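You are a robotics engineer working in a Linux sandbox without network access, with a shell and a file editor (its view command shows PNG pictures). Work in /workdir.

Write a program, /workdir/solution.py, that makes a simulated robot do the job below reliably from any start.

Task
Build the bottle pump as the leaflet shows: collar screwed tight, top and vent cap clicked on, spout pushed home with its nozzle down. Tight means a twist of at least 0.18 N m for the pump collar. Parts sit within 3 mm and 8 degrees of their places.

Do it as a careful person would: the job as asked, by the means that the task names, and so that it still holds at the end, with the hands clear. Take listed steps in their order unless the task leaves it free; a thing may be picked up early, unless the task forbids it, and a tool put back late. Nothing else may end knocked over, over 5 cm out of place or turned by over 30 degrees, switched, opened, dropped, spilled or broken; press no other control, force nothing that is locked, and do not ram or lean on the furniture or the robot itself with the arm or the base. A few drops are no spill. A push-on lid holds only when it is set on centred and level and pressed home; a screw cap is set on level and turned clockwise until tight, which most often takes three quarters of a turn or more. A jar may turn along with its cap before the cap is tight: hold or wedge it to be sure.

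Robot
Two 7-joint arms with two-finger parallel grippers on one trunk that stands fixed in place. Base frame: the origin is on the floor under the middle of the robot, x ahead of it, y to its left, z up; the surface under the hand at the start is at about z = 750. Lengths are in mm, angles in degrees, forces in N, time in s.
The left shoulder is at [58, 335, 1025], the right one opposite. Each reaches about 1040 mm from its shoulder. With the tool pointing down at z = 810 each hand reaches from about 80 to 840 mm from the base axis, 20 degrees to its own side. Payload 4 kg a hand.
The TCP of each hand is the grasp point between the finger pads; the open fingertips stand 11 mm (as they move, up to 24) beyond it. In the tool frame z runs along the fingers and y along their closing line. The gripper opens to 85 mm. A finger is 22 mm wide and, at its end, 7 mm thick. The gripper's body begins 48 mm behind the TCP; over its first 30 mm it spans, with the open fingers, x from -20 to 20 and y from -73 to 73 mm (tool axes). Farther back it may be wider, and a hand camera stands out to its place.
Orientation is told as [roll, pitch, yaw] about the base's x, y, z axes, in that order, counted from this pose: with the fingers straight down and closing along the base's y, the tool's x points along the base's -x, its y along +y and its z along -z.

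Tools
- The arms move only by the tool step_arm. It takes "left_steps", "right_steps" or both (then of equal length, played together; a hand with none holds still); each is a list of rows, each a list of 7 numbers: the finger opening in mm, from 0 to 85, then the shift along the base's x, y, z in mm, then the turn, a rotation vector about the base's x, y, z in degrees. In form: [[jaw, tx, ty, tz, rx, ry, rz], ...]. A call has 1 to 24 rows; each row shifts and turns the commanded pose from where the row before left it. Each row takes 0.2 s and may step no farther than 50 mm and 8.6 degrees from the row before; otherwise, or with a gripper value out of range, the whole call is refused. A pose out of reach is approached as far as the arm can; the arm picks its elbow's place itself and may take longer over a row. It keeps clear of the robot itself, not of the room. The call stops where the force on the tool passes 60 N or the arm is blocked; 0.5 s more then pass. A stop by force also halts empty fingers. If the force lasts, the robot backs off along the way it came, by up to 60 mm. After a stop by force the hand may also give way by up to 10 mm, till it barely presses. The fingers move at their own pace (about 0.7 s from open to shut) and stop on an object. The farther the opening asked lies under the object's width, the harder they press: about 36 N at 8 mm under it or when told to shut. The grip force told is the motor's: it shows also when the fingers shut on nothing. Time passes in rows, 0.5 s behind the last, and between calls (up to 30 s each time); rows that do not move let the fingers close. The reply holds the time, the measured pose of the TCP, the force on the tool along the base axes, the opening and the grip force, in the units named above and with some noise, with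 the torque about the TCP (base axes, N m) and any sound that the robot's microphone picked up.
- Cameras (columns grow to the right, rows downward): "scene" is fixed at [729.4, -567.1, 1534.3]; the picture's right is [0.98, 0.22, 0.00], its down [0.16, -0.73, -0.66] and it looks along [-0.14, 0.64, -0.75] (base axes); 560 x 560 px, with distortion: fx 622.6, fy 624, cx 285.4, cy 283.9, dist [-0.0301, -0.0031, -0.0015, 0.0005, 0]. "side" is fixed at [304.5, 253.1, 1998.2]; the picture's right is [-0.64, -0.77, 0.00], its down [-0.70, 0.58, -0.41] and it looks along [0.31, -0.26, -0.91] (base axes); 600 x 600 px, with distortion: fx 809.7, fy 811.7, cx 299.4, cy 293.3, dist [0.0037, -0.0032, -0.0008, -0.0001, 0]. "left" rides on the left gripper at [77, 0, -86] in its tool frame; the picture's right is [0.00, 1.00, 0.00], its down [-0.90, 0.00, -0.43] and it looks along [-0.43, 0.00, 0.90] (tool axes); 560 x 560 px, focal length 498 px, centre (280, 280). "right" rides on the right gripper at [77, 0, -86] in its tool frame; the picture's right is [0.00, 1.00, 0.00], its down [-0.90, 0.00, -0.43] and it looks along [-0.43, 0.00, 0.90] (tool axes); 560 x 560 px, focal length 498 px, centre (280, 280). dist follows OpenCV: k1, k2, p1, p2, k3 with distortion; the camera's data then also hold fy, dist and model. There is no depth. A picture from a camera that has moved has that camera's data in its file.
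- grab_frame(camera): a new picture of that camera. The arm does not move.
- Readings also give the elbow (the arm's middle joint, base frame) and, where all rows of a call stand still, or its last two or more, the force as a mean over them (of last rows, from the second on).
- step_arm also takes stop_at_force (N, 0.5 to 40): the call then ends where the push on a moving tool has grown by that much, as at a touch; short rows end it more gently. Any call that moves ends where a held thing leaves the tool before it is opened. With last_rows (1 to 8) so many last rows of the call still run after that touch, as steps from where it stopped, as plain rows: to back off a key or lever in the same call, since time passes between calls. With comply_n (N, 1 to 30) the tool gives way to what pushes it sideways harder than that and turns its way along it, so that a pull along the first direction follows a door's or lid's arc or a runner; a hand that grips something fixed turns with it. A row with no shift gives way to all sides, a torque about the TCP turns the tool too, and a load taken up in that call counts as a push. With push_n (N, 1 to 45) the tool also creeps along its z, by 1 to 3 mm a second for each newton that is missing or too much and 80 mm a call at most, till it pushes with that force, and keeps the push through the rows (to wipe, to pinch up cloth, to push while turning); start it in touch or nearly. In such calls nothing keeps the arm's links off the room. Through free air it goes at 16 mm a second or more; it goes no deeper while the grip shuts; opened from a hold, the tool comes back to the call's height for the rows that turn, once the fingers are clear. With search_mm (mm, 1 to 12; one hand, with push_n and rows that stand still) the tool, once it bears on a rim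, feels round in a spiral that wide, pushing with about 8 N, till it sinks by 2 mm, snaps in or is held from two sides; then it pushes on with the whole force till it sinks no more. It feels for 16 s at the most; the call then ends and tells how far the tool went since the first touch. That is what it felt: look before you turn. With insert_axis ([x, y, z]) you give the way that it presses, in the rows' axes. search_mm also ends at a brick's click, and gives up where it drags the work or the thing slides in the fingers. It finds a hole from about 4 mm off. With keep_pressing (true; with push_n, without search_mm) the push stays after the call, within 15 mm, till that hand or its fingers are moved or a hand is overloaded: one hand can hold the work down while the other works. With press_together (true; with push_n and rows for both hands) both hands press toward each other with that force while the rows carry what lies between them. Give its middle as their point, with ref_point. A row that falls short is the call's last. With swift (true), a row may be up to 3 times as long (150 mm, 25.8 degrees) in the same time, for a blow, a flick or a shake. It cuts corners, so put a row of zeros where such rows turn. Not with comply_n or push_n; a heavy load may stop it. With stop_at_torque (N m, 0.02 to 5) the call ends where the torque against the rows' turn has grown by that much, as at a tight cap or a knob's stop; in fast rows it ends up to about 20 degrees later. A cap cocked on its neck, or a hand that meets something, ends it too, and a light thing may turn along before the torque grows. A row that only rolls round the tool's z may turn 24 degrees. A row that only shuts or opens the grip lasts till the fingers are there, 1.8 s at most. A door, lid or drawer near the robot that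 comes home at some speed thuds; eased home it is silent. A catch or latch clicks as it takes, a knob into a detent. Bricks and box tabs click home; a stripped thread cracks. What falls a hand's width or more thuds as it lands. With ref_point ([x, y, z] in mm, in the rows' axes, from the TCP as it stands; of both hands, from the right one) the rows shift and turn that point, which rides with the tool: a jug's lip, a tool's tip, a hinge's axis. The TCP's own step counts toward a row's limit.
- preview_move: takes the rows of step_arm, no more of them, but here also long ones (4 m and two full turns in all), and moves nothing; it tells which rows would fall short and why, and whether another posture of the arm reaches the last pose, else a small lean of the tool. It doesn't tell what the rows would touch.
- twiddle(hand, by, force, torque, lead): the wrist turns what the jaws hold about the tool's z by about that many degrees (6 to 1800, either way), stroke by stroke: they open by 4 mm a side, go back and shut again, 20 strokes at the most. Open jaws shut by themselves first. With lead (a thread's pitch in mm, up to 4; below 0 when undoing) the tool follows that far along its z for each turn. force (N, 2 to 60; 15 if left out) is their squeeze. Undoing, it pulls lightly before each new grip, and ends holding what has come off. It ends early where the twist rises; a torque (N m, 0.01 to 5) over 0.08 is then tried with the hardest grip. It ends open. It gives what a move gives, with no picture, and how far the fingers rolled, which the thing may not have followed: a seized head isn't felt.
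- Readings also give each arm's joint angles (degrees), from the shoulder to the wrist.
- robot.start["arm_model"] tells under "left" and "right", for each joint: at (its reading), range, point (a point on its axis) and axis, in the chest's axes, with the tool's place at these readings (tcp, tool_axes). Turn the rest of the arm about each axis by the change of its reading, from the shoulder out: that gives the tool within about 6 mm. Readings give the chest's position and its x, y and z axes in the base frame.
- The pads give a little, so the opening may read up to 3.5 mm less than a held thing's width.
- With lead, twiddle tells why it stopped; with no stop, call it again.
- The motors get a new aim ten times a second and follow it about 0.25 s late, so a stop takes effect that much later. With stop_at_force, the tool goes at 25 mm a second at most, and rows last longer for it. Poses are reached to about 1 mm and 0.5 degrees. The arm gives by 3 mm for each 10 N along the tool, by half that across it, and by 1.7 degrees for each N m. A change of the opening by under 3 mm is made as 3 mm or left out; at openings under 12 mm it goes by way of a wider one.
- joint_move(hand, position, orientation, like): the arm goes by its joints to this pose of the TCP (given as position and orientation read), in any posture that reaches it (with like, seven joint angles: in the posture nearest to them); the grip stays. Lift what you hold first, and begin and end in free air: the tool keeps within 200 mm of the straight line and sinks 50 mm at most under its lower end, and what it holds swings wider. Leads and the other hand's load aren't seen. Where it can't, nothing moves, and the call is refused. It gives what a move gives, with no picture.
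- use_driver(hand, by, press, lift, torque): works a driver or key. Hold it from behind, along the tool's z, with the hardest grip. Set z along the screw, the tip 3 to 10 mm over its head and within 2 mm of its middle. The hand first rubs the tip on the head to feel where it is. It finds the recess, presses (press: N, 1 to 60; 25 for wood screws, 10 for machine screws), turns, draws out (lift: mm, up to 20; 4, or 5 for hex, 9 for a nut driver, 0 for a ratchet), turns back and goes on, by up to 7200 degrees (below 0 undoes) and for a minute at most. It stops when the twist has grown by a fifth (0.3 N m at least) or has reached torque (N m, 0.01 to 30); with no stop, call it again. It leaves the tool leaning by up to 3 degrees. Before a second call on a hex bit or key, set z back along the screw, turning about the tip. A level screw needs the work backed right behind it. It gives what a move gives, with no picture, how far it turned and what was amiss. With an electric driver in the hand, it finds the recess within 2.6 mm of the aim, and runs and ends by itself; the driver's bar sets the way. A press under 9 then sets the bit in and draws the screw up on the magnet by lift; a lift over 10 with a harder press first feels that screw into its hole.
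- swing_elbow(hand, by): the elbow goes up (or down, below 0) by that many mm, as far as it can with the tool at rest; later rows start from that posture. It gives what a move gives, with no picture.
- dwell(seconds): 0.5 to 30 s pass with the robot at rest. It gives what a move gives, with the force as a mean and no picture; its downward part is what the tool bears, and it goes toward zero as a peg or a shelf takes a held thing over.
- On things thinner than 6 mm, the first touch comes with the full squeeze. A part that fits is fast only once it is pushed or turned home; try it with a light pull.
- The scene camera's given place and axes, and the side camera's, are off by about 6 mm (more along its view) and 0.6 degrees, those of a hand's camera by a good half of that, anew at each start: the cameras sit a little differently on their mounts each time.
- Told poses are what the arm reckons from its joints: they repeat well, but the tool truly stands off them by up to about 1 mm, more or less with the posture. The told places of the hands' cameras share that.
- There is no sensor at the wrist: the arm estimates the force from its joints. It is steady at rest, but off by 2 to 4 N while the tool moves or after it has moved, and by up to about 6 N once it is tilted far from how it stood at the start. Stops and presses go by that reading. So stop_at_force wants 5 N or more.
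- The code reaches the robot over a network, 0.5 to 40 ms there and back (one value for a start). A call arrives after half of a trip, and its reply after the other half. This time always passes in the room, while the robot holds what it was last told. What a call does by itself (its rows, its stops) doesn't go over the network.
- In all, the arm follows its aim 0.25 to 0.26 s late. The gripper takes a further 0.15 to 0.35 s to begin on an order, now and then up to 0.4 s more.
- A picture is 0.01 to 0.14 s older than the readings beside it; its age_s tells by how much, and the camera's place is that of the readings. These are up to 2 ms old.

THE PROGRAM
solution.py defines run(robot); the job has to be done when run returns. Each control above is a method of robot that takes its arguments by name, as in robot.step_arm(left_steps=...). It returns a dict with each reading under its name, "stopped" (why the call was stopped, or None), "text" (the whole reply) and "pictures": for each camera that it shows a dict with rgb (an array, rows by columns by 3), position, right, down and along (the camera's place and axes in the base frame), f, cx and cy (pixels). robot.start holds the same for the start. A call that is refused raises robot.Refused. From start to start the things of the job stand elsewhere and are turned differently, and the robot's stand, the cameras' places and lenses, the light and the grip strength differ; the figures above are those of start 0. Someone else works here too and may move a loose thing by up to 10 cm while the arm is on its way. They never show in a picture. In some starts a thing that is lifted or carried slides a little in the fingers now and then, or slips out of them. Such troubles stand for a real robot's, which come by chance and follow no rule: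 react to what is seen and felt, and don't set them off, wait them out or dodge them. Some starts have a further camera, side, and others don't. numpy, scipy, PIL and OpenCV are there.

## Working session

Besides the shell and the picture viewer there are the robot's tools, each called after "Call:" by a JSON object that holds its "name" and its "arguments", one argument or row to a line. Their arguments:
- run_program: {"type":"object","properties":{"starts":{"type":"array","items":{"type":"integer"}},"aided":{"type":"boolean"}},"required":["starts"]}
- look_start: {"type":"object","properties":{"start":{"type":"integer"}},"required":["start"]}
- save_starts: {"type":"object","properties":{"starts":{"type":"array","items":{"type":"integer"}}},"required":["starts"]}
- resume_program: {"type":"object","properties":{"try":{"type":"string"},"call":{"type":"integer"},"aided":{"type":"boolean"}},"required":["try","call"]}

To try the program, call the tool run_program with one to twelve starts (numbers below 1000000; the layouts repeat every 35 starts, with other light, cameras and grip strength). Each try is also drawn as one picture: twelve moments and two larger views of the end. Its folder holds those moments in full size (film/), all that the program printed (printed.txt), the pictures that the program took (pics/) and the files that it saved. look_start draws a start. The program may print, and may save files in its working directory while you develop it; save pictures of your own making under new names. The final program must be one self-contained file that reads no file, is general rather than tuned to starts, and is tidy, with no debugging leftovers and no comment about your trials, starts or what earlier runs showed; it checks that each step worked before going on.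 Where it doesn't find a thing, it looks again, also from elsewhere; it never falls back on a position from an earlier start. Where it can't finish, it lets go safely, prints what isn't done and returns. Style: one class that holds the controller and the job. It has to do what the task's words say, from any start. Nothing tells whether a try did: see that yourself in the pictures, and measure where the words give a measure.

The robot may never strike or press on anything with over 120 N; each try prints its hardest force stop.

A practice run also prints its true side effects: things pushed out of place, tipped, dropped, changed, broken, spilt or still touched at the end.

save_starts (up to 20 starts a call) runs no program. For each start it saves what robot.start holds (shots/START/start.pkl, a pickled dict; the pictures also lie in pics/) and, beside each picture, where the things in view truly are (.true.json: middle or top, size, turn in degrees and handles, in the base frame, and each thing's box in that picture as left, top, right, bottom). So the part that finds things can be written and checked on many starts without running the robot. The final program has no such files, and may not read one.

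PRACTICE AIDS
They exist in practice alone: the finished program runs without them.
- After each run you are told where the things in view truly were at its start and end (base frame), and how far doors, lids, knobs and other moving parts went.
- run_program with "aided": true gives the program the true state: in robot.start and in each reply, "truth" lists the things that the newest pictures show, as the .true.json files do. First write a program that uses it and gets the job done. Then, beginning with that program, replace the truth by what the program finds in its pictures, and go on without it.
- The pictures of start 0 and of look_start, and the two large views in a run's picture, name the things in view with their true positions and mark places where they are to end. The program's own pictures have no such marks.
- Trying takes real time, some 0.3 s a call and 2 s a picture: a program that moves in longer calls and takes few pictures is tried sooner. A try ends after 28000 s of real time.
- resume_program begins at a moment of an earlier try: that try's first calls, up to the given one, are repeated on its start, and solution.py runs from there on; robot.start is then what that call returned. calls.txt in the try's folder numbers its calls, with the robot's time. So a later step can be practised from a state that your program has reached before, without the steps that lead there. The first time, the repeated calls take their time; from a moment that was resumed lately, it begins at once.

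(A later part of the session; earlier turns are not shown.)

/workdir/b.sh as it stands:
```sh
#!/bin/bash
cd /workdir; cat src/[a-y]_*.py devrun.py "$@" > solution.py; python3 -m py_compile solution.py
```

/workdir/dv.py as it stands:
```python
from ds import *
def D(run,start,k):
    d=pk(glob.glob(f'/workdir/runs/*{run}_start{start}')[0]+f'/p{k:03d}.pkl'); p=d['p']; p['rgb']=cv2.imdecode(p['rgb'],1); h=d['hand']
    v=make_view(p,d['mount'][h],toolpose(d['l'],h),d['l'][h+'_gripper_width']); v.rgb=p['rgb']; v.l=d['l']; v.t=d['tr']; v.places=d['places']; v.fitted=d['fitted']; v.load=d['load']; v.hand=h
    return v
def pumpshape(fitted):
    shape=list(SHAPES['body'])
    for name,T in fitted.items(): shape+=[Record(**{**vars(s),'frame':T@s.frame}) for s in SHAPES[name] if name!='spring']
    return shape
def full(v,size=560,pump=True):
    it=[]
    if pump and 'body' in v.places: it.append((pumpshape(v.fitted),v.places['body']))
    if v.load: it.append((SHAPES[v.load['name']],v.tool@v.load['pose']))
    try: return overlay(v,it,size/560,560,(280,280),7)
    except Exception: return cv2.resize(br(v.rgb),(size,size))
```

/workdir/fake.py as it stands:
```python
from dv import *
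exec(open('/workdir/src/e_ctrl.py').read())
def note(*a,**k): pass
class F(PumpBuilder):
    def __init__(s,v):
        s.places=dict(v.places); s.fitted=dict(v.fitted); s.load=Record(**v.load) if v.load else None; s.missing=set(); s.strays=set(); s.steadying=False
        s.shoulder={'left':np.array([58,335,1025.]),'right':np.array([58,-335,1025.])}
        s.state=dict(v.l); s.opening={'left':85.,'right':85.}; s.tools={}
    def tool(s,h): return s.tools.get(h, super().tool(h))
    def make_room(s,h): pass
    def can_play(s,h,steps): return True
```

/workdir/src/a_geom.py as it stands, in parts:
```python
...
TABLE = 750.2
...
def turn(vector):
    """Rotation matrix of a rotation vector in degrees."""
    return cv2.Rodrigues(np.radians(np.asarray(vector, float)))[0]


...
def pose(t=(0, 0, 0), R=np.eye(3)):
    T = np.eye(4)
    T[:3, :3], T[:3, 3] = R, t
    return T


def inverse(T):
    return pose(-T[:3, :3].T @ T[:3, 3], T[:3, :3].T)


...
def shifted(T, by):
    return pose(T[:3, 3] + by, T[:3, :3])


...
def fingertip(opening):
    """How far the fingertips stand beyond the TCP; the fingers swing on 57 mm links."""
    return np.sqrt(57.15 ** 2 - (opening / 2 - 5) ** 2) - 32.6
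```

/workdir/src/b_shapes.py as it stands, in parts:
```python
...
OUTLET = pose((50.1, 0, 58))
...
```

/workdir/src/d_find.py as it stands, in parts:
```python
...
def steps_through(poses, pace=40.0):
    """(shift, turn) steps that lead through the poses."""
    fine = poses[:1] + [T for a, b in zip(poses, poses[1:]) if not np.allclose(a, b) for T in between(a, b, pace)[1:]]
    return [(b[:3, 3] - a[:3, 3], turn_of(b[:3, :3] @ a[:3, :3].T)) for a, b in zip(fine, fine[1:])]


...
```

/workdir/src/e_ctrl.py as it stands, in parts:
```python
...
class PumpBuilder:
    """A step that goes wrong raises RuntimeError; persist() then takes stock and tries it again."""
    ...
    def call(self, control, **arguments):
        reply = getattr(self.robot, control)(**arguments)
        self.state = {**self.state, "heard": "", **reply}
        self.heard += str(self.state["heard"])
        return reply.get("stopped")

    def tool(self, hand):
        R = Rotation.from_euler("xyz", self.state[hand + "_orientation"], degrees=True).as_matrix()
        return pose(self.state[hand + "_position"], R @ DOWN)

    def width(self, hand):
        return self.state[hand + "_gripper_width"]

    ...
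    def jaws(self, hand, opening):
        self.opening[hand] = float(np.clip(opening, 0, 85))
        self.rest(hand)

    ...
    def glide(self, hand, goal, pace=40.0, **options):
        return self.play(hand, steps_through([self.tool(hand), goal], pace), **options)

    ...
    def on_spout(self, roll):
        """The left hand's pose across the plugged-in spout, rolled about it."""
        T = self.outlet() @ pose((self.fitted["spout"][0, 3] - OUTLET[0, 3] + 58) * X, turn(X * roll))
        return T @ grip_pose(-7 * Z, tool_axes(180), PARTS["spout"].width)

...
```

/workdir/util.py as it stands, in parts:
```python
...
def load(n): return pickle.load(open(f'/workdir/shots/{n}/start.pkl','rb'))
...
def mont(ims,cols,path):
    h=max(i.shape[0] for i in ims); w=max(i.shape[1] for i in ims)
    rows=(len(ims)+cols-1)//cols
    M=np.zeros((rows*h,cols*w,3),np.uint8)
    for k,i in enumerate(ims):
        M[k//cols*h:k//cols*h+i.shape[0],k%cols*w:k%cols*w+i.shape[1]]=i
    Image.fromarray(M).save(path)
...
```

Call:
{"name": "run_program", "arguments": {
  "starts": [3,8,10,0,2,12,14,18],
  "aided": true
}}

```text
start 3: the program ran to its end; ended at 1110 s after 833 calls; force stops 0; side effects: none; picture: runs/034_start3/film.png
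truly, at the start (base frame, mm): pump body middle [551.0, 54.0, 801.0], turned -166.0 degrees; pump valve middle [454.0, 202.0, 766.0], turned -110.0 degrees; pump spring middle [644.0, 43.0, 775.0], turned 157.0 degrees; spring cap middle [731.0, 90.0, 758.0], turned -44.0 degrees; pump bellows middle [658.0, -40.0, 784.0], turned -90.0 degrees; pump spout middle [689.0, 169.0, 768.0], turned 172.0 degrees; vent cap middle [459.0, -25.0, 759.0], turned -69.0 degrees; pump collar middle [634.0, -124.0, 764.0], turned 87.0 degrees; pump top middle [507.0, -105.0, 767.0], turned -87.0 degrees; pump kit tray middle [588.0, 60.0, 773.0], turned -90.0 degrees
truly, at the end (base frame, mm): pump body middle [374.0, 1.0, 796.0], turned 83.0 degrees; pump valve middle [374.0, 2.0, 844.0], turned -147.0 degrees; pump spring middle [374.0, 2.0, 848.0], turned 143.0 degrees; spring cap middle [374.0, 2.0, 870.0], turned -82.0 degrees; pump bellows middle [374.0, 3.0, 863.0], turned -77.0 degrees; pump spout middle [373.0, 83.0, 812.0], turned 83.0 degrees; vent cap middle [369.0, -42.0, 817.0], turned 15.0 degrees; pump collar middle [374.0, 2.0, 840.0], turned 68.0 degrees; pump top middle [374.0, 3.0, 896.0], turned -102.0 degrees
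[639 p62 859s] TROUBLE the spout does not hold with its nozzle down
[757 p70 1009s] TROUBLE the spout does not hold with its nozzle down
The pump is built.
calls 833 pics 76 real 1271 cpu 132

start 8: the program ran to its end; ended at 758 s after 572 calls; force stops 0; side effects: none; picture: runs/034_start8/film.png
truly, at the start (base frame, mm): pump body middle [623.0, 117.0, 801.0], turned -71.0 degrees; pump valve middle [659.0, 298.0, 771.0], turned 169.0 degrees; pump spring middle [709.0, 383.0, 775.0], turned -150.0 degrees; spring cap middle [792.0, 194.0, 764.0], turned 137.0 degrees; pump bellows middle [726.0, 178.0, 784.0], turned 110.0 degrees; pump spout middle [809.0, 287.0, 761.0], turned -64.0 degrees; vent cap middle [660.0, 248.0, 764.0], turned 177.0 degrees; pump collar middle [770.0, -47.0, 764.0], turned 127.0 degrees; pump top middle [650.0, -40.0, 767.0], turned -94.0 degrees; pump kit tray middle [688.0, 160.0, 773.0], turned -90.0 degrees
truly, at the end (base frame, mm): pump body middle [432.0, -2.0, 796.0], turned 84.0 degrees; pump valve middle [432.0, -1.0, 844.0], turned 125.0 degrees; pump spring middle [433.0, -1.0, 848.0], turned 178.0 degrees; spring cap middle [432.0, -1.0, 870.0], turned 81.0 degrees; pump bellows middle [432.0, -1.0, 863.0], turned 87.0 degrees; pump spout middle [440.0, 79.0, 794.0], turned 84.0 degrees; vent cap middle [428.0, -44.0, 817.0], turned -87.0 degrees; pump collar middle [432.0, -1.0, 840.0], turned 138.0 degrees; pump top middle [432.0, -1.0, 896.0], turned -101.0 degrees
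[197 p28 241s] TROUBLE the fingers missed the spring
The pump is built.
calls 572 pics 60 real 838 cpu 97

start 10: the program ran to its end; ended at 483 s after 317 calls; force stops 0; side effects: none; picture: runs/034_start10/film.png
truly, at the start (base frame, mm): pump body middle [609.0, 107.0, 801.0], turned -111.0 degrees; pump valve middle [504.0, 183.0, 766.0], turned -15.0 degrees; pump spring middle [790.0, 200.0, 770.0], turned 44.0 degrees; spring cap middle [720.0, 241.0, 763.0], turned 37.0 degrees; pump bellows middle [706.0, -75.0, 784.0], turned -111.0 degrees; pump spout middle [704.0, 137.0, 764.0], turned -87.0 degrees; vent cap middle [503.0, -12.0, 759.0], turned 50.0 degrees; pump collar middle [620.0, -55.0, 764.0], turned 19.0 degrees; pump top middle [727.0, -166.0, 767.0], turned 137.0 degrees; pump kit tray middle [638.0, 60.0, 773.0], turned -90.0 degrees
truly, at the end (base frame, mm): pump body middle [431.0, -2.0, 796.0], turned 86.0 degrees; pump valve middle [430.0, 0.0, 844.0], turned -58.0 degrees; pump spring middle [431.0, 0.0, 848.0], turned 19.0 degrees; spring cap middle [351.0, 355.0, 758.0], turned 81.0 degrees; pump bellows middle [706.0, -75.0, 784.0], turned -111.0 degrees; pump spout middle [704.0, 137.0, 764.0], turned -87.0 degrees; vent cap middle [428.0, -44.0, 817.0], turned 137.0 degrees; pump collar middle [620.0, -55.0, 764.0], turned 19.0 degrees; pump top middle [727.0, -166.0, 767.0], turned 137.0 degrees
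[248 p33 300s] TROUBLE the spring cap has left the fingers
[274 p37 328s] TROUBLE the spring cap has left the fingers
[299 p42 408s] TROUBLE there is no place to set the spring cap down
[304 p43 427s] TROUBLE there is no place to set the spring cap down
[306 p44 434s] TROUBLE there is no place to set the spring cap down
[308 p45 440s] TROUBLE there is no place to set the spring cap down
[310 p46 452s] TROUBLE there is no place to set the spring cap down
[312 p47 458s] TROUBLE there is no place to set the spring cap down
Stopped because there is no place to set the spring cap down. Not done: put the spring cap on; put the bellows on; put the collar on; screw the collar tight; click the top on; push the spout home, nozzle down.
calls 317 pics 47 real 557 cpu 243

start 0: the program ran to its end; ended at 813 s after 613 calls; force stops 0; side effects: none; picture: runs/034_start0/film.png
truly, at the start (base frame, mm): pump body middle [630.0, -94.0, 801.0], turned 100.0 degrees; pump valve middle [666.0, 177.0, 771.0], turned 101.0 degrees; pump spring middle [715.0, 18.0, 775.0], turned -2.0 degrees; spring cap middle [827.0, 109.0, 758.0], turned 88.0 degrees; pump bellows middle [670.0, 110.0, 784.0], turned 15.0 degrees; pump spout middle [694.0, -22.0, 764.0], turned -10.0 degrees; vent cap middle [661.0, 4.0, 764.0], turned 154.0 degrees; pump collar middle [748.0, -195.0, 764.0], turned -90.0 degrees; pump top middle [628.0, -190.0, 767.0], turned -90.0 degrees; pump kit tray middle [688.0, 10.0, 773.0], turned -90.0 degrees
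truly, at the end (base frame, mm): pump body middle [428.0, -4.0, 796.0], turned 84.0 degrees; pump valve middle [428.0, -2.0, 844.0], turned 88.0 degrees; pump spring middle [428.0, -3.0, 848.0], turned -19.0 degrees; spring cap middle [427.0, -3.0, 870.0], turned 41.0 degrees; pump bellows middle [428.0, -2.0, 863.0], turned -9.0 degrees; pump spout middle [435.0, 77.0, 794.0], turned 85.0 degrees; vent cap middle [424.0, -46.0, 817.0], turned -39.0 degrees; pump collar middle [428.0, -2.0, 840.0], turned -76.0 degrees; pump top middle [428.0, -2.0, 896.0], turned -65.0 degrees
The pump is built.
calls 613 pics 64 real 827 cpu 107

start 2: the program ran to its end; ended at 834 s after 631 calls; force stops 0; side effects: none; picture: runs/034_start2/film.png
truly, at the start (base frame, mm): pump body middle [581.0, -53.0, 801.0], turned 49.0 degrees; pump valve middle [594.0, 113.0, 771.0], turned -25.0 degrees; pump spring middle [726.0, 16.0, 775.0], turned -93.0 degrees; spring cap middle [690.0, 230.0, 763.0], turned 156.0 degrees; pump bellows middle [669.0, 155.0, 784.0], turned -62.0 degrees; pump spout middle [791.0, 235.0, 760.0], turned -117.0 degrees; vent cap middle [506.0, 49.0, 759.0], turned -20.0 degrees; pump collar middle [697.0, -213.0, 764.0], turned -163.0 degrees; pump top middle [565.0, -173.0, 767.0], turned -47.0 degrees
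truly, at the end (base frame, mm): pump body middle [435.0, -2.0, 796.0], turned 85.0 degrees; pump valve middle [435.0, 0.0, 844.0], turned -38.0 degrees; pump spring middle [435.0, 0.0, 848.0], turned -86.0 degrees; spring cap middle [434.0, 0.0, 870.0], turned 80.0 degrees; pump bellows middle [435.0, -1.0, 863.0], turned -87.0 degrees; pump spout middle [442.0, 79.0, 794.0], turned 85.0 degrees; vent cap middle [432.0, -44.0, 817.0], turned 96.0 degrees; pump collar middle [435.0, 0.0, 840.0], turned 170.0 degrees; pump top middle [435.0, -1.0, 896.0], turned -3.0 degrees
[199 p29 231s] TROUBLE the spring has swivelled in the fingers
[546 p57 720s] TROUBLE the left arm cannot reach [443. 151. 831.]
The pump is built.
calls 631 pics 64 real 900 cpu 114

start 12: the program ran to its end; ended at 812 s after 592 calls; force stops 0; side effects: none; picture: runs/034_start12/film.png
truly, at the start (base frame, mm): pump body middle [579.0, 130.0, 801.0], turned 82.0 degrees; pump valve middle [554.0, 229.0, 771.0], turned -13.0 degrees; pump spring middle [695.0, 145.0, 775.0], turned 74.0 degrees; spring cap middle [692.0, 227.0, 763.0], turned -154.0 degrees; pump bellows middle [662.0, 36.0, 784.0], turned -161.0 degrees; pump spout middle [788.0, 132.0, 759.0], turned -110.0 degrees; vent cap middle [535.0, 29.0, 764.0], turned 165.0 degrees; pump collar middle [677.0, -49.0, 764.0], turned -95.0 degrees; pump top middle [582.0, 20.0, 767.0], turned -97.0 degrees; pump kit tray middle [637.0, 160.0, 773.0], turned -95.0 degrees
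truly, at the end (base frame, mm): pump body middle [411.0, 0.0, 796.0], turned 83.0 degrees; pump valve middle [412.0, 2.0, 844.0], turned -45.0 degrees; pump spring middle [412.0, 1.0, 848.0], turned 48.0 degrees; spring cap middle [412.0, 2.0, 870.0], turned 174.0 degrees; pump bellows middle [411.0, 2.0, 863.0], turned -178.0 degrees; pump spout middle [421.0, 81.0, 794.0], turned 83.0 degrees; vent cap middle [406.0, -42.0, 817.0], turned -81.0 degrees; pump collar middle [412.0, 2.0, 840.0], turned -93.0 degrees; pump top middle [411.0, 2.0, 896.0], turned -107.0 degrees; pump kit tray middle [637.0, 160.0, 773.0], turned -95.0 degrees
The pump is built.
calls 592 pics 62 real 992 cpu 168

start 14: the program ran to its end; ended at 107 s after 153 calls; force stops 0; side effects: none; picture: runs/034_start14/film.png
truly, at the start (base frame, mm): pump body middle [562.0, 203.0, 801.0], turned 29.0 degrees; pump valve middle [601.0, 315.0, 771.0], turned 1.0 degrees; pump spring middle [651.0, 299.0, 775.0], turned 149.0 degrees; spring cap middle [760.0, 244.0, 761.0], turned -44.0 degrees; pump bellows middle [672.0, 52.0, 784.0], turned 77.0 degrees; pump spout middle [774.0, 123.0, 759.0], turned -106.0 degrees; vent cap middle [578.0, 369.0, 764.0], turned 134.0 degrees; pump collar middle [682.0, -32.0, 764.0], turned -91.0 degrees; pump top middle [553.0, 89.0, 767.0], turned -88.0 degrees; pump kit tray middle [626.0, 174.0, 773.0], turned -91.0 degrees
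truly, at the end (base frame, mm): pump body middle [562.0, 203.0, 801.0], turned 29.0 degrees; pump valve middle [601.0, 315.0, 771.0], turned 1.0 degrees; pump spring middle [651.0, 299.0, 775.0], turned 149.0 degrees; spring cap middle [760.0, 244.0, 761.0], turned -44.0 degrees; pump bellows middle [672.0, 52.0, 784.0], turned 77.0 degrees; pump spout middle [774.0, 123.0, 759.0], turned -106.0 degrees; vent cap middle [578.0, 369.0, 764.0], turned 134.0 degrees; pump collar middle [682.0, -32.0, 764.0], turned -91.0 degrees; pump top middle [553.0, 89.0, 767.0], turned -88.0 degrees; pump kit tray middle [626.0, 174.0, 773.0], turned -91.0 degrees
[21 p4 17s] TROUBLE the left arm cannot reach [ 620.  -68. 1089.]
[39 p8 28s] TROUBLE the left arm cannot reach [ 620.  -68. 1089.]
[57 p12 39s] TROUBLE the left arm cannot reach [ 620.  -68. 1089.]
[77 p16 54s] TROUBLE the left arm cannot reach [ 620.  -68. 1089.]
[95 p20 65s] TROUBLE the left arm cannot reach [ 620.  -68. 1089.]
[113 p24 77s] TROUBLE the left arm cannot reach [ 620.  -68. 1089.]
[133 p28 92s] TROUBLE the left arm cannot reach [ 620.  -68. 1089.]
[151 p32 103s] TROUBLE the left arm cannot reach [ 620.  -68. 1089.]
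Stopped because the left arm cannot reach [ 620.  -68. 1089.]. Not done: survey the table; stand the body between the arms; set up the left camera; set up the right camera; click the vent cap on; let go of the pump; turn the body round; put the valve in; put the spring in; put the spring cap on; put the bellows on; put the collar on; screw the collar tight; click the top on; push the spout home, nozzle down.
calls 153 pics 32 real 61 cpu 2

start 18: the program ran to its end; ended at 758 s after 582 calls; force stops 0; side effects: none; picture: runs/034_start18/film.png
truly, at the start (base frame, mm): pump body middle [560.0, 26.0, 801.0], turned 80.0 degrees; pump valve middle [646.0, 300.0, 771.0], turned 180.0 degrees; pump spring middle [623.0, 177.0, 775.0], turned -126.0 degrees; spring cap middle [605.0, 274.0, 763.0], turned -88.0 degrees; pump bellows middle [708.0, -44.0, 784.0], turned 117.0 degrees; pump spout middle [694.0, 239.0, 761.0], turned -8.0 degrees; vent cap middle [459.0, 282.0, 759.0], turned 176.0 degrees; pump collar middle [635.0, -147.0, 764.0], turned 48.0 degrees; pump top middle [533.0, -132.0, 767.0], turned -166.0 degrees; pump kit tray middle [617.0, 69.0, 773.0], turned -88.0 degrees
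truly, at the end (base frame, mm): pump body middle [407.0, 2.0, 796.0], turned 85.0 degrees; pump valve middle [407.0, 4.0, 844.0], turned 116.0 degrees; pump spring middle [407.0, 3.0, 848.0], turned -154.0 degrees; spring cap middle [407.0, 4.0, 870.0], turned -130.0 degrees; pump bellows middle [407.0, 4.0, 863.0], turned 101.0 degrees; pump spout middle [414.0, 83.0, 794.0], turned 85.0 degrees; vent cap middle [404.0, -40.0, 817.0], turned -112.0 degrees; pump collar middle [407.0, 4.0, 840.0], turned 22.0 degrees; pump top middle [407.0, 4.0, 896.0], turned 148.0 degrees
[98 p17 123s] TROUBLE the vent cap has left the fingers
The pump is built.
calls 582 pics 61 real 889 cpu 121
```

```bash
cd /workdir && ./lg 034 3 'STEP push' | grep -v ' bear ' | head -90
```

```text
[465 p49 631s] STEP push the spout home, nozzle down
[466 p49 631s] choose left cost 10.1 gap 5.5 yaw 172 tilt 9
[470 p50 641s] inspect spout 0.41 err [0.9 1.9 2.3] tilt 94/97
[474 p51 644s] inspect spout 0.38 err [0.8 1.3 2.3] tilt 94/97
[474 p51 644s] both spout err [0.3 1.5 0.8] tilt 94/97
[475 p51 644s] choose left cost 10.1 gap 5.5 yaw 172 tilt 8
[479 p51 653s] grip spout 11.90 30.10 short 0.0
[481 p51 654s] choose left cost 0.3 gap 5.0 yaw -135 tilt 0
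[485 p51 662s] laid spout 0.40 ([749.0, 772.0], -135.0)
[488 p51 665s] choose left cost 3.9 gap 5.1 yaw 45 tilt 0
[492 p52 672s] inspect spout 0.49 err [0.3 1.8 -0.7] tilt 96/95
[496 p53 674s] inspect spout 0.43 err [-0.1 2.1 -0.8] tilt 91/95
[496 p53 674s] both spout err [-0.2 1.9 -0.1] tilt 94/95
[497 p53 674s] choose left cost 4.9 gap 5.6 yaw 45 tilt 1
[501 p53 679s] grip spout 11.60 31.00 short -0.4
[503 p53 680s] choose left cost 1.7 gap 15.7 yaw -97 tilt 1
[508 p54 689s] load spout 0.63 [1.1 -0.2 -0.1] err [-0.7 0.6 -0.8] tilt 95/98
[508 p54 689s] pump body 0.72 err [-0.7 2.4 0.2] tilt 0/0
[512 p55 696s] load spout 0.63 [-0.2 -0.1 -0. ] err [-0.5 1.1 -0.5] tilt 95/97
[514 p55 699s] plug [-17.7 -0.4 -0.9] [0.5 0.2 0.7]
[518 p56 702s] pump body 0.70 err [-0.3 2.3 0.2] tilt 0/0
[518 p56 702s] spout spout 0.64 [-17.5 -0.6 -0.3] roll 89.0 err [-1. 1.8 -0.4] tilt 89/89
[527 p57 713s] pump body 0.68 err [-0.3 2.3 0.2] tilt 0/0
[527 p57 713s] spout spout 0.54 [-15.5 0.3 0.2] roll 13.1 err [8.8 2.7 -9.4] tilt 13/90
[530 p57 719s] stop stopped in row 1 (left hand): the held thing left the tool; the commanded pose is now the measured one
[536 p58 725s] pump body 0.68 err [-0.4 2.3 0.2] tilt 0/0
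[536 p58 725s] spout spout 0.56 [-15.3 0.4 0.1] roll -6.7 err [13.6 2.5 -8.9] tilt 7/90
[545 p59 736s] pump body 0.67 err [-0.4 2.1 0.2] tilt 0/0
[545 p59 736s] spout spout 0.53 [-14.9 0.3 0. ] roll -5.4 err [13.4 2.7 -9.1] tilt 5/90
[577 p60 778s] pump body 0.72 err [-0.4 2.4 0.2] tilt 0/0
[577 p60 778s] spout spout 0.49 [-25.3 -0.1 -0.2] roll -5.7 err [13.5 0.8 -9.7] tilt 6/90
[607 p61 817s] pump body 0.70 err [-0.4 2.2 0.2] tilt 0/0
[607 p61 817s] spout spout 0.47 [-25.2 0.1 -0.6] roll -13.1 err [15.2 0.6 -9.1] tilt 13/90
[616 p62 828s] pump body 0.72 err [-0.4 2. 0.2] tilt 0/0
[616 p62 828s] spout spout 0.52 [-23.7 -0.3 -0. ] roll 4.9 err [11.5 1.1 -10.2] tilt 5/90
[639 p62 859s] TROUBLE the spout does not hold with its nozzle down
[648 p63 869s] pump body 0.71 err [-0.3 3.1 0.2] tilt 0/0
[648 p63 869s] spout spout 0.47 [-25.5 0.1 -0.4] roll -12.2 err [15. 0.3 -9.1] tilt 12/84
[652 p63 879s] steady 18.10 [-42.5, 86.7, -53.8, 135.0, 47.9, -15.4, 61.0]
[655 p64 880s] pump body 0.72 err [0.1 2.8 0.2] tilt 0/0
[655 p64 880s] spout spout 0.48 [-25.2 -0.2 0.1] roll -23.6 err [17.1 -0.2 -8.5] tilt 24/84
[664 p65 892s] pump body 0.72 err [-0.1 3.1 0.2] tilt 0/0
[664 p65 892s] spout spout 0.46 [-25.5 0. -0.4] roll -16.1 err [14.4 0. -14.1] tilt 16/108
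[673 p66 903s] pump body 0.75 err [-0.1 2.7 0.2] tilt 0/0
[673 p66 903s] spout spout 0.46 [-25.2 -0.4 -0.1] roll -1.7 err [10.6 0.2 -15.5] tilt 2/118
[704 p67 941s] pump body 0.71 err [0.1 3. 0.2] tilt 0/0
[704 p67 941s] spout spout 0.46 [-25.2 -0.1 -0. ] roll -15.4 err [13.8 0. -16.3] tilt 15/120
[713 p68 952s] pump body 0.75 err [0.1 2.5 0.2] tilt 0/0
[713 p68 952s] spout spout 0.48 [-25.2 -0.6 -0.4] roll 9.7 err [6.6 0.5 -19.1] tilt 10/134
[722 p69 962s] pump body 0.72 err [-0.1 2.8 0.2] tilt 0/0
[722 p69 962s] spout spout 0.46 [-25.4 -0.1 -0. ] roll -3.8 err [11. 0.1 -16.8] tilt 4/120
[751 p70 1000s] pump body 0.72 err [0.3 2.6 0.2] tilt 0/0
[751 p70 1000s] spout spout 0.49 [-25.2 -0.2 -0.1] roll -9.2 err [12.9 -0.2 -16.4] tilt 9/120
[757 p70 1009s] TROUBLE the spout does not hold with its nozzle down
[766 p71 1019s] pump body 0.71 err [0.1 2.8 0.2] tilt 0/0
[766 p71 1019s] spout spout 0.51 [-23.3 -0.4 0.4] roll 8.6 err [8.1 1.1 -16.6] tilt 9/120
[770 p71 1028s] steady 18.10 [-43.1, 87.2, -54.2, 134.6, 50.4, -14.1, 59.0]
[773 p72 1030s] pump body 0.70 err [-0.2 3. 0.2] tilt 0/0
[773 p72 1030s] spout spout 0.50 [-23.5 0.2 0. ] roll 17.9 err [6.3 1.4 -16.2] tilt 18/120
[782 p73 1040s] pump body 0.69 err [-0.5 3.4 0.2] tilt 0/0
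[782 p73 1040s] spout spout 0.51 [-23.1 -0.3 -0.1] roll 7.5 err [8.9 2. -16.1] tilt 7/120
[791 p74 1051s] pump body 0.70 err [-0.6 2.9 0.2] tilt 0/0
[791 p74 1051s] spout spout 0.52 [-23.4 0.1 0. ] roll -9.7 err [13.3 1. -15.2] tilt 10/112
[800 p75 1062s] pump body 0.72 err [-0.1 3. 0.2] tilt 0/0
[800 p75 1062s] spout spout 0.50 [-23.5 -0.1 -0.3] roll 4.2 err [9.8 2.3 -16.7] tilt 4/120
[825 p76 1094s] pump body 0.72 err [-0.2 2.4 0.2] tilt 0/0
[825 p76 1094s] spout spout 0.49 [-25.1 -0.2 -0.2] roll 0.3 err [10.9 1.3 -15.2] tilt 1/116
```

```bash
cd /workdir && ./lg 034 10 'STEP put the spring cap' | head -60; ./lg 034 2 'STEP put the spring in' 'STEP put the spring cap'; ./lg 034 2 'STEP push' | grep -v ' bear '
```

```text
[226 p31 272s] STEP put the spring cap on
[227 p31 272s] choose left cost 1.0 gap 4.4 yaw 120 tilt 2
[231 p32 279s] inspect spring cap 0.52 err [-1. -0.7 1.5] tilt 1/0
[235 p33 282s] inspect spring cap 0.55 err [-0.8 -0.1 1.1] tilt 1/0
[235 p33 282s] flat spring cap 0.82 0.79 beyond -38 err [-1.1 0.4 0. ] tilt 0/0
[235 p33 282s] both spring cap err [-1.1 0.4 0. ] tilt 0/0
[236 p33 282s] choose left cost 1.5 gap 4.0 yaw 120 tilt 0
[244 p33 292s] grip spring cap 30.30 28.70 short -0.4
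[246 p33 293s] choose left cost 2.6 gap 0.8 yaw 132 tilt 0
[248 p33 300s] stop stopped in row 24 (left hand): the held thing left the tool; the commanded pose is now the measured one
[248 p33 300s] TROUBLE the spring cap has left the fingers
[256 p35 305s] search spring cap 0.57 err [-1.1 0.1 0.5] tilt 1/0
[257 p35 305s] choose left cost 1.1 gap 4.1 yaw 180 tilt 1
[261 p36 313s] inspect spring cap 0.64 err [-0.9 0.8 1.4] tilt 1/0
[265 p37 316s] inspect spring cap 0.51 err [-1.6 0.2 -0.2] tilt 0/0
[265 p37 316s] flat spring cap 0.78 0.77 beyond 49 err [-1.4 0.2 0.2] tilt 0/0
[265 p37 316s] both spring cap err [-1.4 0.2 0.2] tilt 0/0
[266 p37 316s] choose left cost 1.2 gap 4.0 yaw 150 tilt 0
[270 p37 324s] grip spring cap 30.30 28.10 short -0.5
[272 p37 325s] choose left cost 2.6 gap 0.9 yaw 158 tilt 0
[274 p37 328s] stop stopped in row 8 (left hand): the held thing left the tool; the commanded pose is now the measured one
[274 p37 328s] TROUBLE the spring cap has left the fingers
[282 p39 335s] search spring cap 0.47 err [-1. 0.9 -0.3] tilt 179/180
[283 p39 335s] choose left cost 20.3 gap 2.5 yaw 164 tilt 0
[287 p40 369s] inspect spring cap 0.56 err [-1. 1. 1.9] tilt 180/180
[291 p41 372s] inspect spring cap 0.40 err [-1.3 0.6 0.3] tilt 179/180
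[291 p41 372s] both spring cap err [-1.3 0.6 0.3] tilt 179/180
[292 p41 372s] choose left cost 19.6 gap 3.1 yaw 161 tilt 0
[296 p41 406s] grip spring cap 30.30 27.30 short -0.1
[299 p42 408s] load spring cap 0.83 [-0.1 -0.2 -0.6] err [-1. 0.5 1.1] tilt 179/180
[299 p42 408s] TROUBLE there is no place to set the spring cap down
[304 p43 427s] load spring cap 0.81 [0.4 -0.2 -0.2] err [-0.3 0.3 1.4] tilt 180/180
[304 p43 427s] TROUBLE there is no place to set the spring cap down
[306 p44 434s] load spring cap 0.81 [-0. -0. -0.2] err [-0.2 0.3 1.6] tilt 180/180
[306 p44 434s] TROUBLE there is no place to set the spring cap down
[308 p45 440s] load spring cap 0.83 [0. -0. -0.] err [-0.2 0.3 1.6] tilt 180/180
[308 p45 440s] TROUBLE there is no place to set the spring cap down
[310 p46 452s] load spring cap 0.82 [-0. 0. 0.] err [-0.2 0.3 1.6] tilt 180/180
[310 p46 452s] TROUBLE there is no place to set the spring cap down
[312 p47 458s] load spring cap 0.82 [0. 0. -0.1] err [-0.2 0.2 1.7] tilt 180/180
[312 p47 458s] TROUBLE there is no place to set the spring cap down
[315 p47 481s] stop stopped in row 7 (left hand): the held thing left the tool; the commanded pose is now the measured one
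[178 p26 209s] STEP put the spring in
[179 p26 209s] choose left cost 1.0 gap 5.5 yaw 150 tilt 8
[183 p27 213s] inspect spring 0.34 err [0.1 1.8 -3.5] tilt 0/0
[187 p28 215s] inspect spring 0.30 err [-1.1 0.9 -5.3] tilt 1/0
[187 p28 215s] flat spring 0.64 0.63 beyond -59 err [0.3 -0.2 -0. ] tilt 0/0
[187 p28 215s] both spring err [0.3 -0.2 -0. ] tilt 0/0
[188 p28 215s] choose left cost 1.0 gap 5.5 yaw 150 tilt 8
[192 p28 222s] grip spring 28.90 32.90 short 0.4
[194 p28 223s] choose left cost 0.0 gap 5.5 yaw 134 tilt 8
[199 p29 231s] load spring 0.64 [-0.7 -0.3 0. ] err [0.5 -0. -0.2] tilt 1/1
[199 p29 231s] pump body 0.77 err [-0.5 0.5 0.2] tilt 0/0
[199 p29 231s] TROUBLE the spring has swivelled in the fingers
[201 p30 234s] load spring 0.65 [-0.1 -0. 0.1] err [0.4 -0. -0.3] tilt 1/1
[202 p30 234s] choose left cost 0.0 gap 19.3 yaw -180 tilt 10
[206 p30 244s] laid spring -0.40 ([750.0, 790.0], -63.0)
[209 p30 246s] choose left cost 0.0 gap 5.5 yaw 165 tilt 0
[213 p31 249s] inspect spring 0.28 err [0.3 0.9 -0.9] tilt 1/0
[217 p32 251s] inspect spring 0.24 err [-0.8 1.2 -1.7] tilt 2/0
[217 p32 251s] flat spring 0.60 0.60 beyond 126 err [0.9 0.4 0.2] tilt 0/0
[217 p32 251s] both spring err [0.9 0.4 0.2] tilt 0/0
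[218 p32 251s] choose left cost 0.0 gap 5.5 yaw 165 tilt 0
[223 p32 260s] grip spring 28.10 33.10 short -0.1
[225 p32 261s] choose left cost 0.0 gap 4.7 yaw 142 tilt 0
[230 p33 268s] load spring 0.66 [-0.9 -0.2 0.7] err [-0.6 1.2 -1.2] tilt 0/0
[230 p33 268s] pump body 0.77 err [-0.2 0.2 0.2] tilt 0/0
[237 p33 279s] down spring gap -1.0 [-0.6 0.9 1.1] ([828.0, 868.0], -86.0)
[243 p34 283s] pump body 0.69 err [0.1 0.2 0.2] tilt 0/0
[243 p34 283s] seat spring 0.61 0.32 [-1. -0.5 -0.3] 3 err [-0.1 0.2 -0.1] tilt 3/0
[243 p34 283s] STEP put the spring cap on
[512 p53 665s] STEP push the spout home, nozzle down
[515 p53 678s] choose left cost 10.7 gap 2.4 yaw 62 tilt 8
[519 p54 682s] inspect spout 0.53 err [-0.2 -0.3 1.5] tilt 70/70
[523 p55 685s] inspect spout 0.48 err [0.4 0. 0.9] tilt 70/70
[523 p55 685s] both spout err [0.4 0.1 0.7] tilt 70/70
[524 p55 685s] choose left cost 8.1 gap 4.5 yaw 62 tilt 8
[529 p55 695s] grip spout 12.00 25.30 short -0.6
[532 p55 696s] choose left cost 3.3 gap 32.1 yaw -100 tilt 10
[538 p56 709s] load spout 0.70 [1.2 -0.2 0.1] err [0.8 -0.1 0.2] tilt 81/81
[538 p56 709s] pump body 0.59 err [0.1 0. 0.2] tilt 0/0
[542 p56 719s] steady 17.90 [-43.6, 87.7, -60.3, 121.1, -36.8, 8.4, 143.3]
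[544 p57 720s] load spout 0.68 [0.1 -0. -0. ] err [0.7 0. 0.4] tilt 81/81
[544 p57 720s] pump body 0.56 err [0.7 1. 0.2] tilt 0/0
[546 p57 720s] TROUBLE the left arm cannot reach [443. 151. 831.]
[555 p57 728s] choose left cost 6.0 gap 30.9 yaw -98 tilt 23
[559 p58 731s] load spout 0.69 [-0.4 0.5 0.2] err [1. -0.5 0.2] tilt 100/100
[559 p58 731s] pump body 0.58 err [0.6 0.2 0.2] tilt 0/0
[563 p58 741s] steady 17.90 [-44.0, 87.8, -60.8, 121.8, -37.5, 7.0, 143.6]
[565 p59 742s] load spout 0.70 [-0. 0.2 0. ] err [1.2 -0.6 0.1] tilt 101/100
[565 p59 742s] pump body 0.59 err [0.1 0.3 0.2] tilt 0/0
[569 p60 748s] load spout 0.68 [0.1 -0.4 0.1] err [1.2 -0.1 0.1] tilt 100/100
[572 p60 752s] plug [-17.1 0.3 -0.1] [2. 3.1 0.1]
[576 p61 755s] pump body 0.71 err [0.7 1.2 0.2] tilt 0/0
[576 p61 755s] spout spout 0.65 [-17.7 0.3 -0.8] roll -87.7 err [0.3 0.4 0.5] tilt 88/90
[585 p62 771s] pump body 0.72 err [0.3 0.9 0.2] tilt 0/0
[585 p62 771s] spout spout 0.71 [-19. -0.4 0.1] roll -19.7 err [1.1 0.1 -0.3] tilt 20/19
[594 p63 782s] pump body 0.71 err [0.6 0.8 0.2] tilt 0/0
[594 p63 782s] spout spout 0.70 [-18.3 -0.4 1.4] roll -0.2 err [0.9 -0.7 -0.2] tilt 5/3
[623 p64 818s] pump body 0.74 err [0.3 0.8 0.2] tilt 0/0
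[623 p64 818s] spout spout 0.69 [-25.4 0.1 0.7] roll 0.3 err [0.6 0. 1.4] tilt 1/2
```

```bash
cd /workdir && cat > t.py <<'E'
from fake import *
ims=[]
for st,k in ((3,56),(3,57),(3,58),(3,76),(2,62),(2,64)):
    v=D('034',st,k); ims.append(cv2.resize(br(v.rgb),(500,500)))
    print(k,v.t['pump spout'],v.l['left_gripper_width'],v.l['right_gripper_width'])
mont(ims,3,'v/a.png')
E
./py t.py; sed -n 514,537p runs/034_start3/calls.txt | tr '\n' ';'; grep -n -A12 'plug \[' runs/034_start3/log.txt | cut -c1-170
```

```text
56 {'name': 'pump spout', 'centre': [373.0, 91.0, 805.0], 'size': [110.0, 18.0, 43.0], 'yaw': 83.0, 'tilt': 89, 'foot_top_z': [793.0, 818.0]} 50.5 18.1
57 {'name': 'pump spout', 'centre': [373.0, 91.0, 805.0], 'size': [110.0, 18.0, 43.0], 'yaw': 83.0, 'tilt': 90, 'foot_top_z': [793.0, 818.0]} 50.5 18.1
58 {'name': 'pump spout', 'centre': [372.0, 91.0, 805.0], 'size': [110.0, 18.0, 43.0], 'yaw': 84.0, 'tilt': 90, 'foot_top_z': [793.0, 818.0]} 50.0 18.1
76 {'name': 'pump spout', 'centre': [373.0, 83.0, 812.0], 'size': [110.0, 18.0, 43.0], 'yaw': 83.0, 'tilt': 116, 'foot_top_z': [793.0, 831.0]} 50.5 18.1
62 {'name': 'pump spout', 'centre': [446.0, 85.0, 795.0], 'size': [110.0, 18.0, 43.0], 'yaw': 85.0, 'tilt': 19, 'foot_top_z': [770.0, 820.0]} 50.4 17.9
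64 {'name': 'pump spout', 'centre': [442.0, 79.0, 794.0], 'size': [110.0, 18.0, 43.0], 'yaw': 85.0, 'tilt': 2, 'foot_top_z': [770.0, 817.0]} 50.7 17.9
514 699.0 s step_arm;515 700.3 s step_arm;516 701.6 s step_arm;517 702.3 s step_arm;518 702.4 s grab_frame;519 704.2 s step_arm;520 705.0 s step_arm;521 706.1 s step_arm;522 709.0 s step_arm;523 710.2 s step_arm;524 710.9 s step_arm;525 712.7 s step_arm;526 713.4 s step_arm;527 713.4 s grab_frame;528 715.2 s step_arm;529 716.3 s step_arm;530 718.7 s step_arm;531 721.4 s step_arm;532 722.5 s step_arm;533 723.3 s step_arm;534 724.5 s step_arm;535 725.3 s step_arm;536 725.3 s grab_frame;537 727.2 s step_arm;189:[514 p55 699s] plug [-17.7  -0.4  -0.9] [0.5 0.2 0.7]
190-[518 p56 702s] pump body 0.70 err [-0.3  2.3  0.2] tilt 0/0
191-[518 p56 702s] spout spout 0.64 [-17.5  -0.6  -0.3] roll 89.0 err [-1.   1.8 -0.4] tilt 89/89
192-[527 p57 713s] pump body 0.68 err [-0.3  2.3  0.2] tilt 0/0
193-[527 p57 713s] spout spout 0.54 [-15.5   0.3   0.2] roll 13.1 err [ 8.8  2.7 -9.4] tilt 13/90
194-[530 p57 719s]    stop stopped in row 1 (left hand): the held thing left the tool; the commanded pose is now the measured one
195-[536 p58 725s] pump body 0.68 err [-0.4  2.3  0.2] tilt 0/0
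196-[536 p58 725s] spout spout 0.56 [-15.3   0.4   0.1] roll -6.7 err [13.6  2.5 -8.9] tilt 7/90
197-[545 p59 736s] pump body 0.67 err [-0.4  2.1  0.2] tilt 0/0
198-[545 p59 736s] spout spout 0.53 [-14.9   0.3   0. ] roll -5.4 err [13.4  2.7 -9.1] tilt 5/90
199-[550 p59 744s] bear -15 -15.00 -5.00
200-[551 p59 746s] bear -15 -10.45 -10.00
201-[552 p59 747s] bear -15 -6.50 -14.55
```

View /workdir/v/a.png

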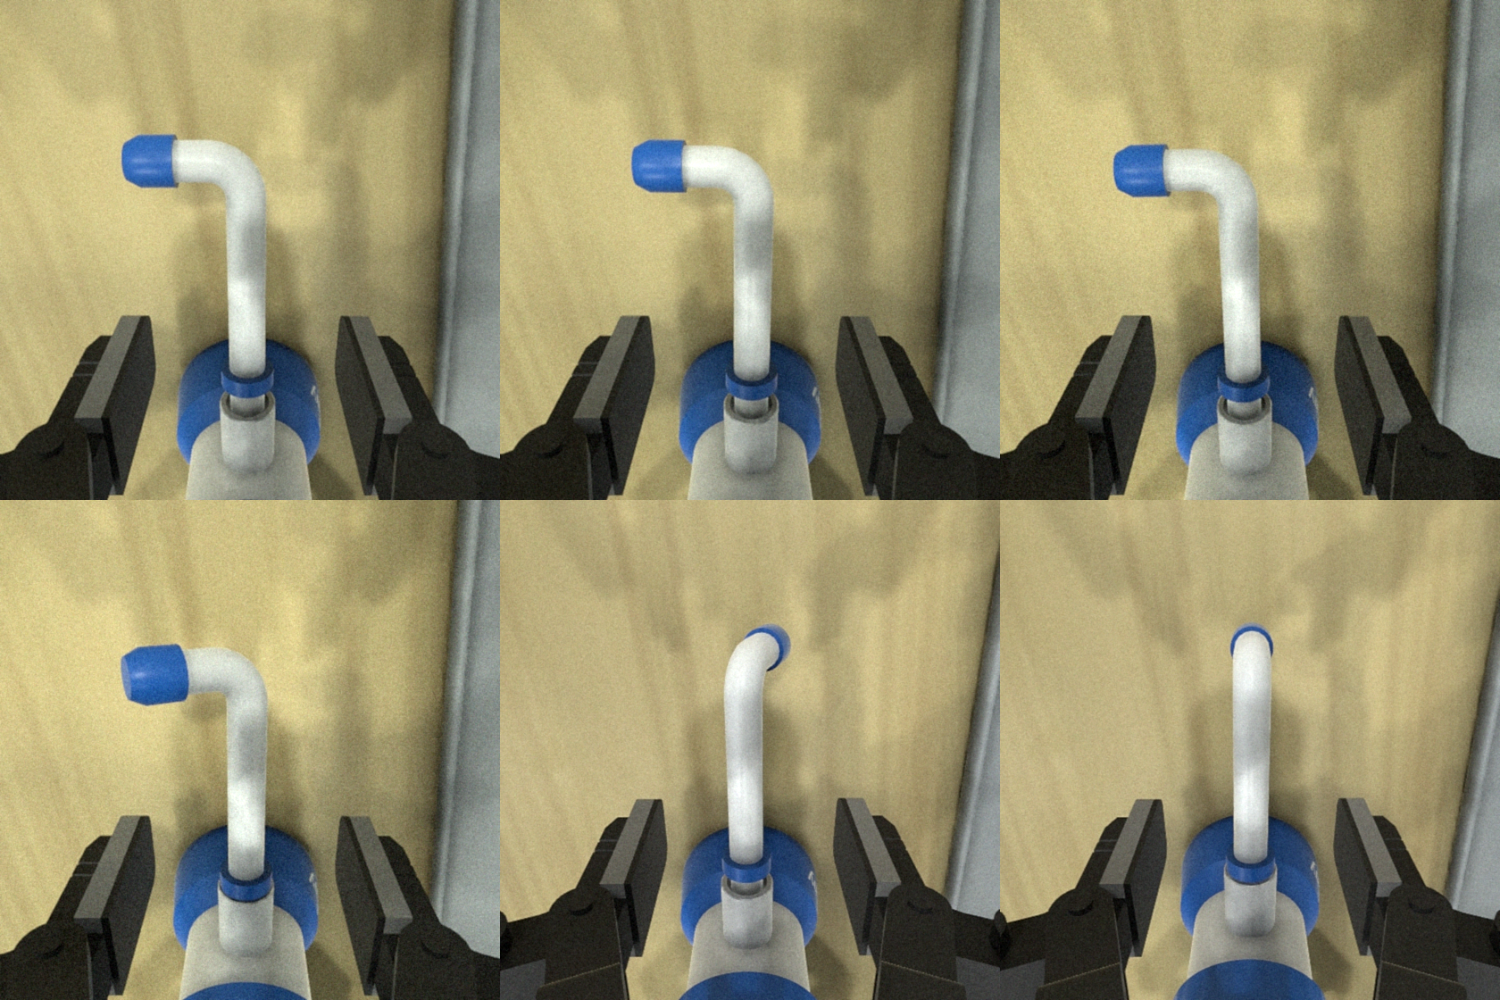

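```bash
cd /workdir && cat > x1.py <<'E'
def run(robot):
    s=PumpBuilder.__new__(PumpBuilder); s.robot=robot; s.state=robot.start; s.load=None; s.heard=''; s.opening={'left':26.,'right':0.}
    def show(tag):
        t=[k for k in s.state.get('truth') or [] if k['name']=='pump spout']
        print(tag,s.state['time_s'],s.state['left_position'],s.state['left_orientation'],s.width('left'),s.state['left_gripper_force'],s.state['left_wrist_force'],s.state['left_moment'],s.state.get('stopped'),t and (t[0]['centre'],t[0]['tilt']))
    show('start'); s.jaws('left',3); show('shut')
    T=s.tool('left'); P=T@pose(Z*(fingertip(12)-7))
    for k in range(1,8):
        s.glide('left',P@pose(R=turn(-X*10*k))@inverse(P)@T); s.call('grab_frame',camera='left'); show('roll %d'%k)
    s.jaws('left',26); s.call('grab_frame',camera='left'); show('open')
E
./b.sh x1.py
```

```text
(no output)
```

Call:
{"name": "resume_program", "arguments": {
  "try": "034_start3",
  "call": 520,
  "aided": true
}}

```text
start 3: the program ran to its end; ended at 714 s after 17 calls; force stops 0; side effects: pump body is still touched; picture: runs/035_start3/film.png
truly, at the start (base frame, mm): pump body middle [551.0, 54.0, 801.0], turned -166.0 degrees; pump valve middle [454.0, 202.0, 766.0], turned -110.0 degrees; pump spring middle [644.0, 43.0, 775.0], turned 157.0 degrees; spring cap middle [731.0, 90.0, 758.0], turned -44.0 degrees; pump bellows middle [658.0, -40.0, 784.0], turned -90.0 degrees; pump spout middle [689.0, 169.0, 768.0], turned 172.0 degrees; vent cap middle [459.0, -25.0, 759.0], turned -69.0 degrees; pump collar middle [634.0, -124.0, 764.0], turned 87.0 degrees; pump top middle [507.0, -105.0, 767.0], turned -87.0 degrees; pump kit tray middle [588.0, 60.0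, 773.0], turned -90.0 degrees
truly, at the end (base frame, mm): pump body middle [374.0, 1.0, 796.0], turned 83.0 degrees; pump valve middle [374.0, 2.0, 844.0], turned -147.0 degrees; pump spring middle [374.0, 2.0, 848.0], turned 143.0 degrees; spring cap middle [374.0, 3.0, 870.0], turned -82.0 degrees; pump bellows middle [374.0, 3.0, 863.0], turned -78.0 degrees; pump spout middle [373.0, 91.0, 805.0], turned 83.0 degrees; vent cap middle [369.0, -41.0, 817.0], turned 15.0 degrees; pump collar middle [374.0, 2.0, 840.0], turned 68.0 degrees; pump top middle [374.0, 3.0, 896.0], turned -102.0 degrees; pump kit tray middle [588.0, 60.0, 773.0], turned -90.0 degrees
start 705.0 [388.7, 92.7, 845.6] [-12.9, 0.0, -96.5] 26.5 0.1 [0.3, -1.5, 1.3] [0.09, 0.2, -0.02] None ([373.0, 91.0, 805.0], 90)
shut 706.1 [388.7, 92.7, 845.7] [-12.9, 0.0, -96.5] 2.4 0.0 [0.3, -1.5, 1.4] [0.09, 0.2, -0.02] None ([373.0, 91.0, 805.0], 90)
roll 1 707.0 [385.9, 93.7, 846.0] [-2.9, -0.2, -96.5] 2.4 0.0 [0.8, -1.0, 0.7] [0.02, 0.27, -0.1] None ([373.0, 91.0, 805.0], 90)
roll 2 708.0 [382.3, 93.8, 846.6] [7.1, 0.0, -96.6] 2.4 0.1 [1.5, -1.1, 0.2] [-0.07, 0.3, -0.08] None ([373.0, 91.0, 805.0], 90)
roll 3 709.0 [380.0, 93.1, 845.0] [17.0, 0.0, -96.5] 2.4 0.0 [1.2, -1.3, 0.6] [0.15, 0.18, -0.13] None ([373.0, 91.0, 805.0], 90)
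roll 4 710.0 [377.0, 93.6, 844.7] [27.1, -0.4, -96.4] 2.4 0.2 [-0.2, -0.2, -0.5] [-0.04, -0.06, -0.08] None ([373.0, 91.0, 805.0], 90)
roll 5 711.0 [373.7, 94.7, 842.2] [37.2, 0.4, -96.4] 2.4 0.0 [0.9, 0.3, -0.5] [0.1, 0.3, -0.09] None ([373.0, 91.0, 805.0], 90)
roll 6 712.4 [373.4, 93.3, 840.6] [45.1, 0.2, -96.4] 2.4 0.1 [-0.4, 0.0, 1.5] [0.09, 0.22, -0.13] None ([373.0, 91.0, 805.0], 90)
roll 7 713.1 [372.7, 92.6, 840.7] [45.9, 0.6, -96.5] 2.4 0.1 [-0.1, 0.8, 0.3] [-0.02, 0.2, -0.2] None ([373.0, 91.0, 805.0], 90)
open 714.3 [373.3, 93.1, 840.9] [45.9, 0.6, -96.5] 26.5 0.0 [0.3, 0.4, -0.1] [-0.11, 0.19, -0.06] None ([373.0, 91.0, 805.0], 90)
```

```bash
cd /workdir && cat > x1.py <<'E'
def run(robot):
    from copy import deepcopy
    s=PumpBuilder.__new__(PumpBuilder); s.robot=robot; s.state=robot.start; s.load=None; s.heard=''; s.opening={'left':26.,'right':0.}
    s.places={'body':pose((373.7,3.3,TABLE),turn(Z*83.4))}; s.fitted={'spout':OUTLET@pose(-17.5*X)}
    print(s.state['left_joint angles'],s.state['left_elbow'],robot.start.get('arm_model',{}).get('left',{}).get('range'))
    for a in (35,25,15,-25,-35,-45):
        G=s.on_spout(a); st=steps_through([s.tool('left'),shifted(G,-G[:3,2]*20),G])
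        rows=[[26.,*map(float,x),*map(float,r)] for x,r in st]
        print(a,robot.preview_move(left_steps=rows)['text'][:420])
    G=s.on_spout(35); s.glide('left',shifted(G,-G[:3,2]*20)); print(s.state['text'][:600],s.state['stopped'])
E
./b.sh x1.py; python3 -c "
import pickle; s=pickle.load(open('/workdir/shots/0/start.pkl','rb')); print(s['arm_model']['left']['range'])"
```

```text
[[-175.0, 175.0], [-126.0, 126.0], [-175.0, 175.0], [2.0, 145.0], [-175.0, 175.0], [-117.0, 117.0], [-175.0, 175.0]]
```

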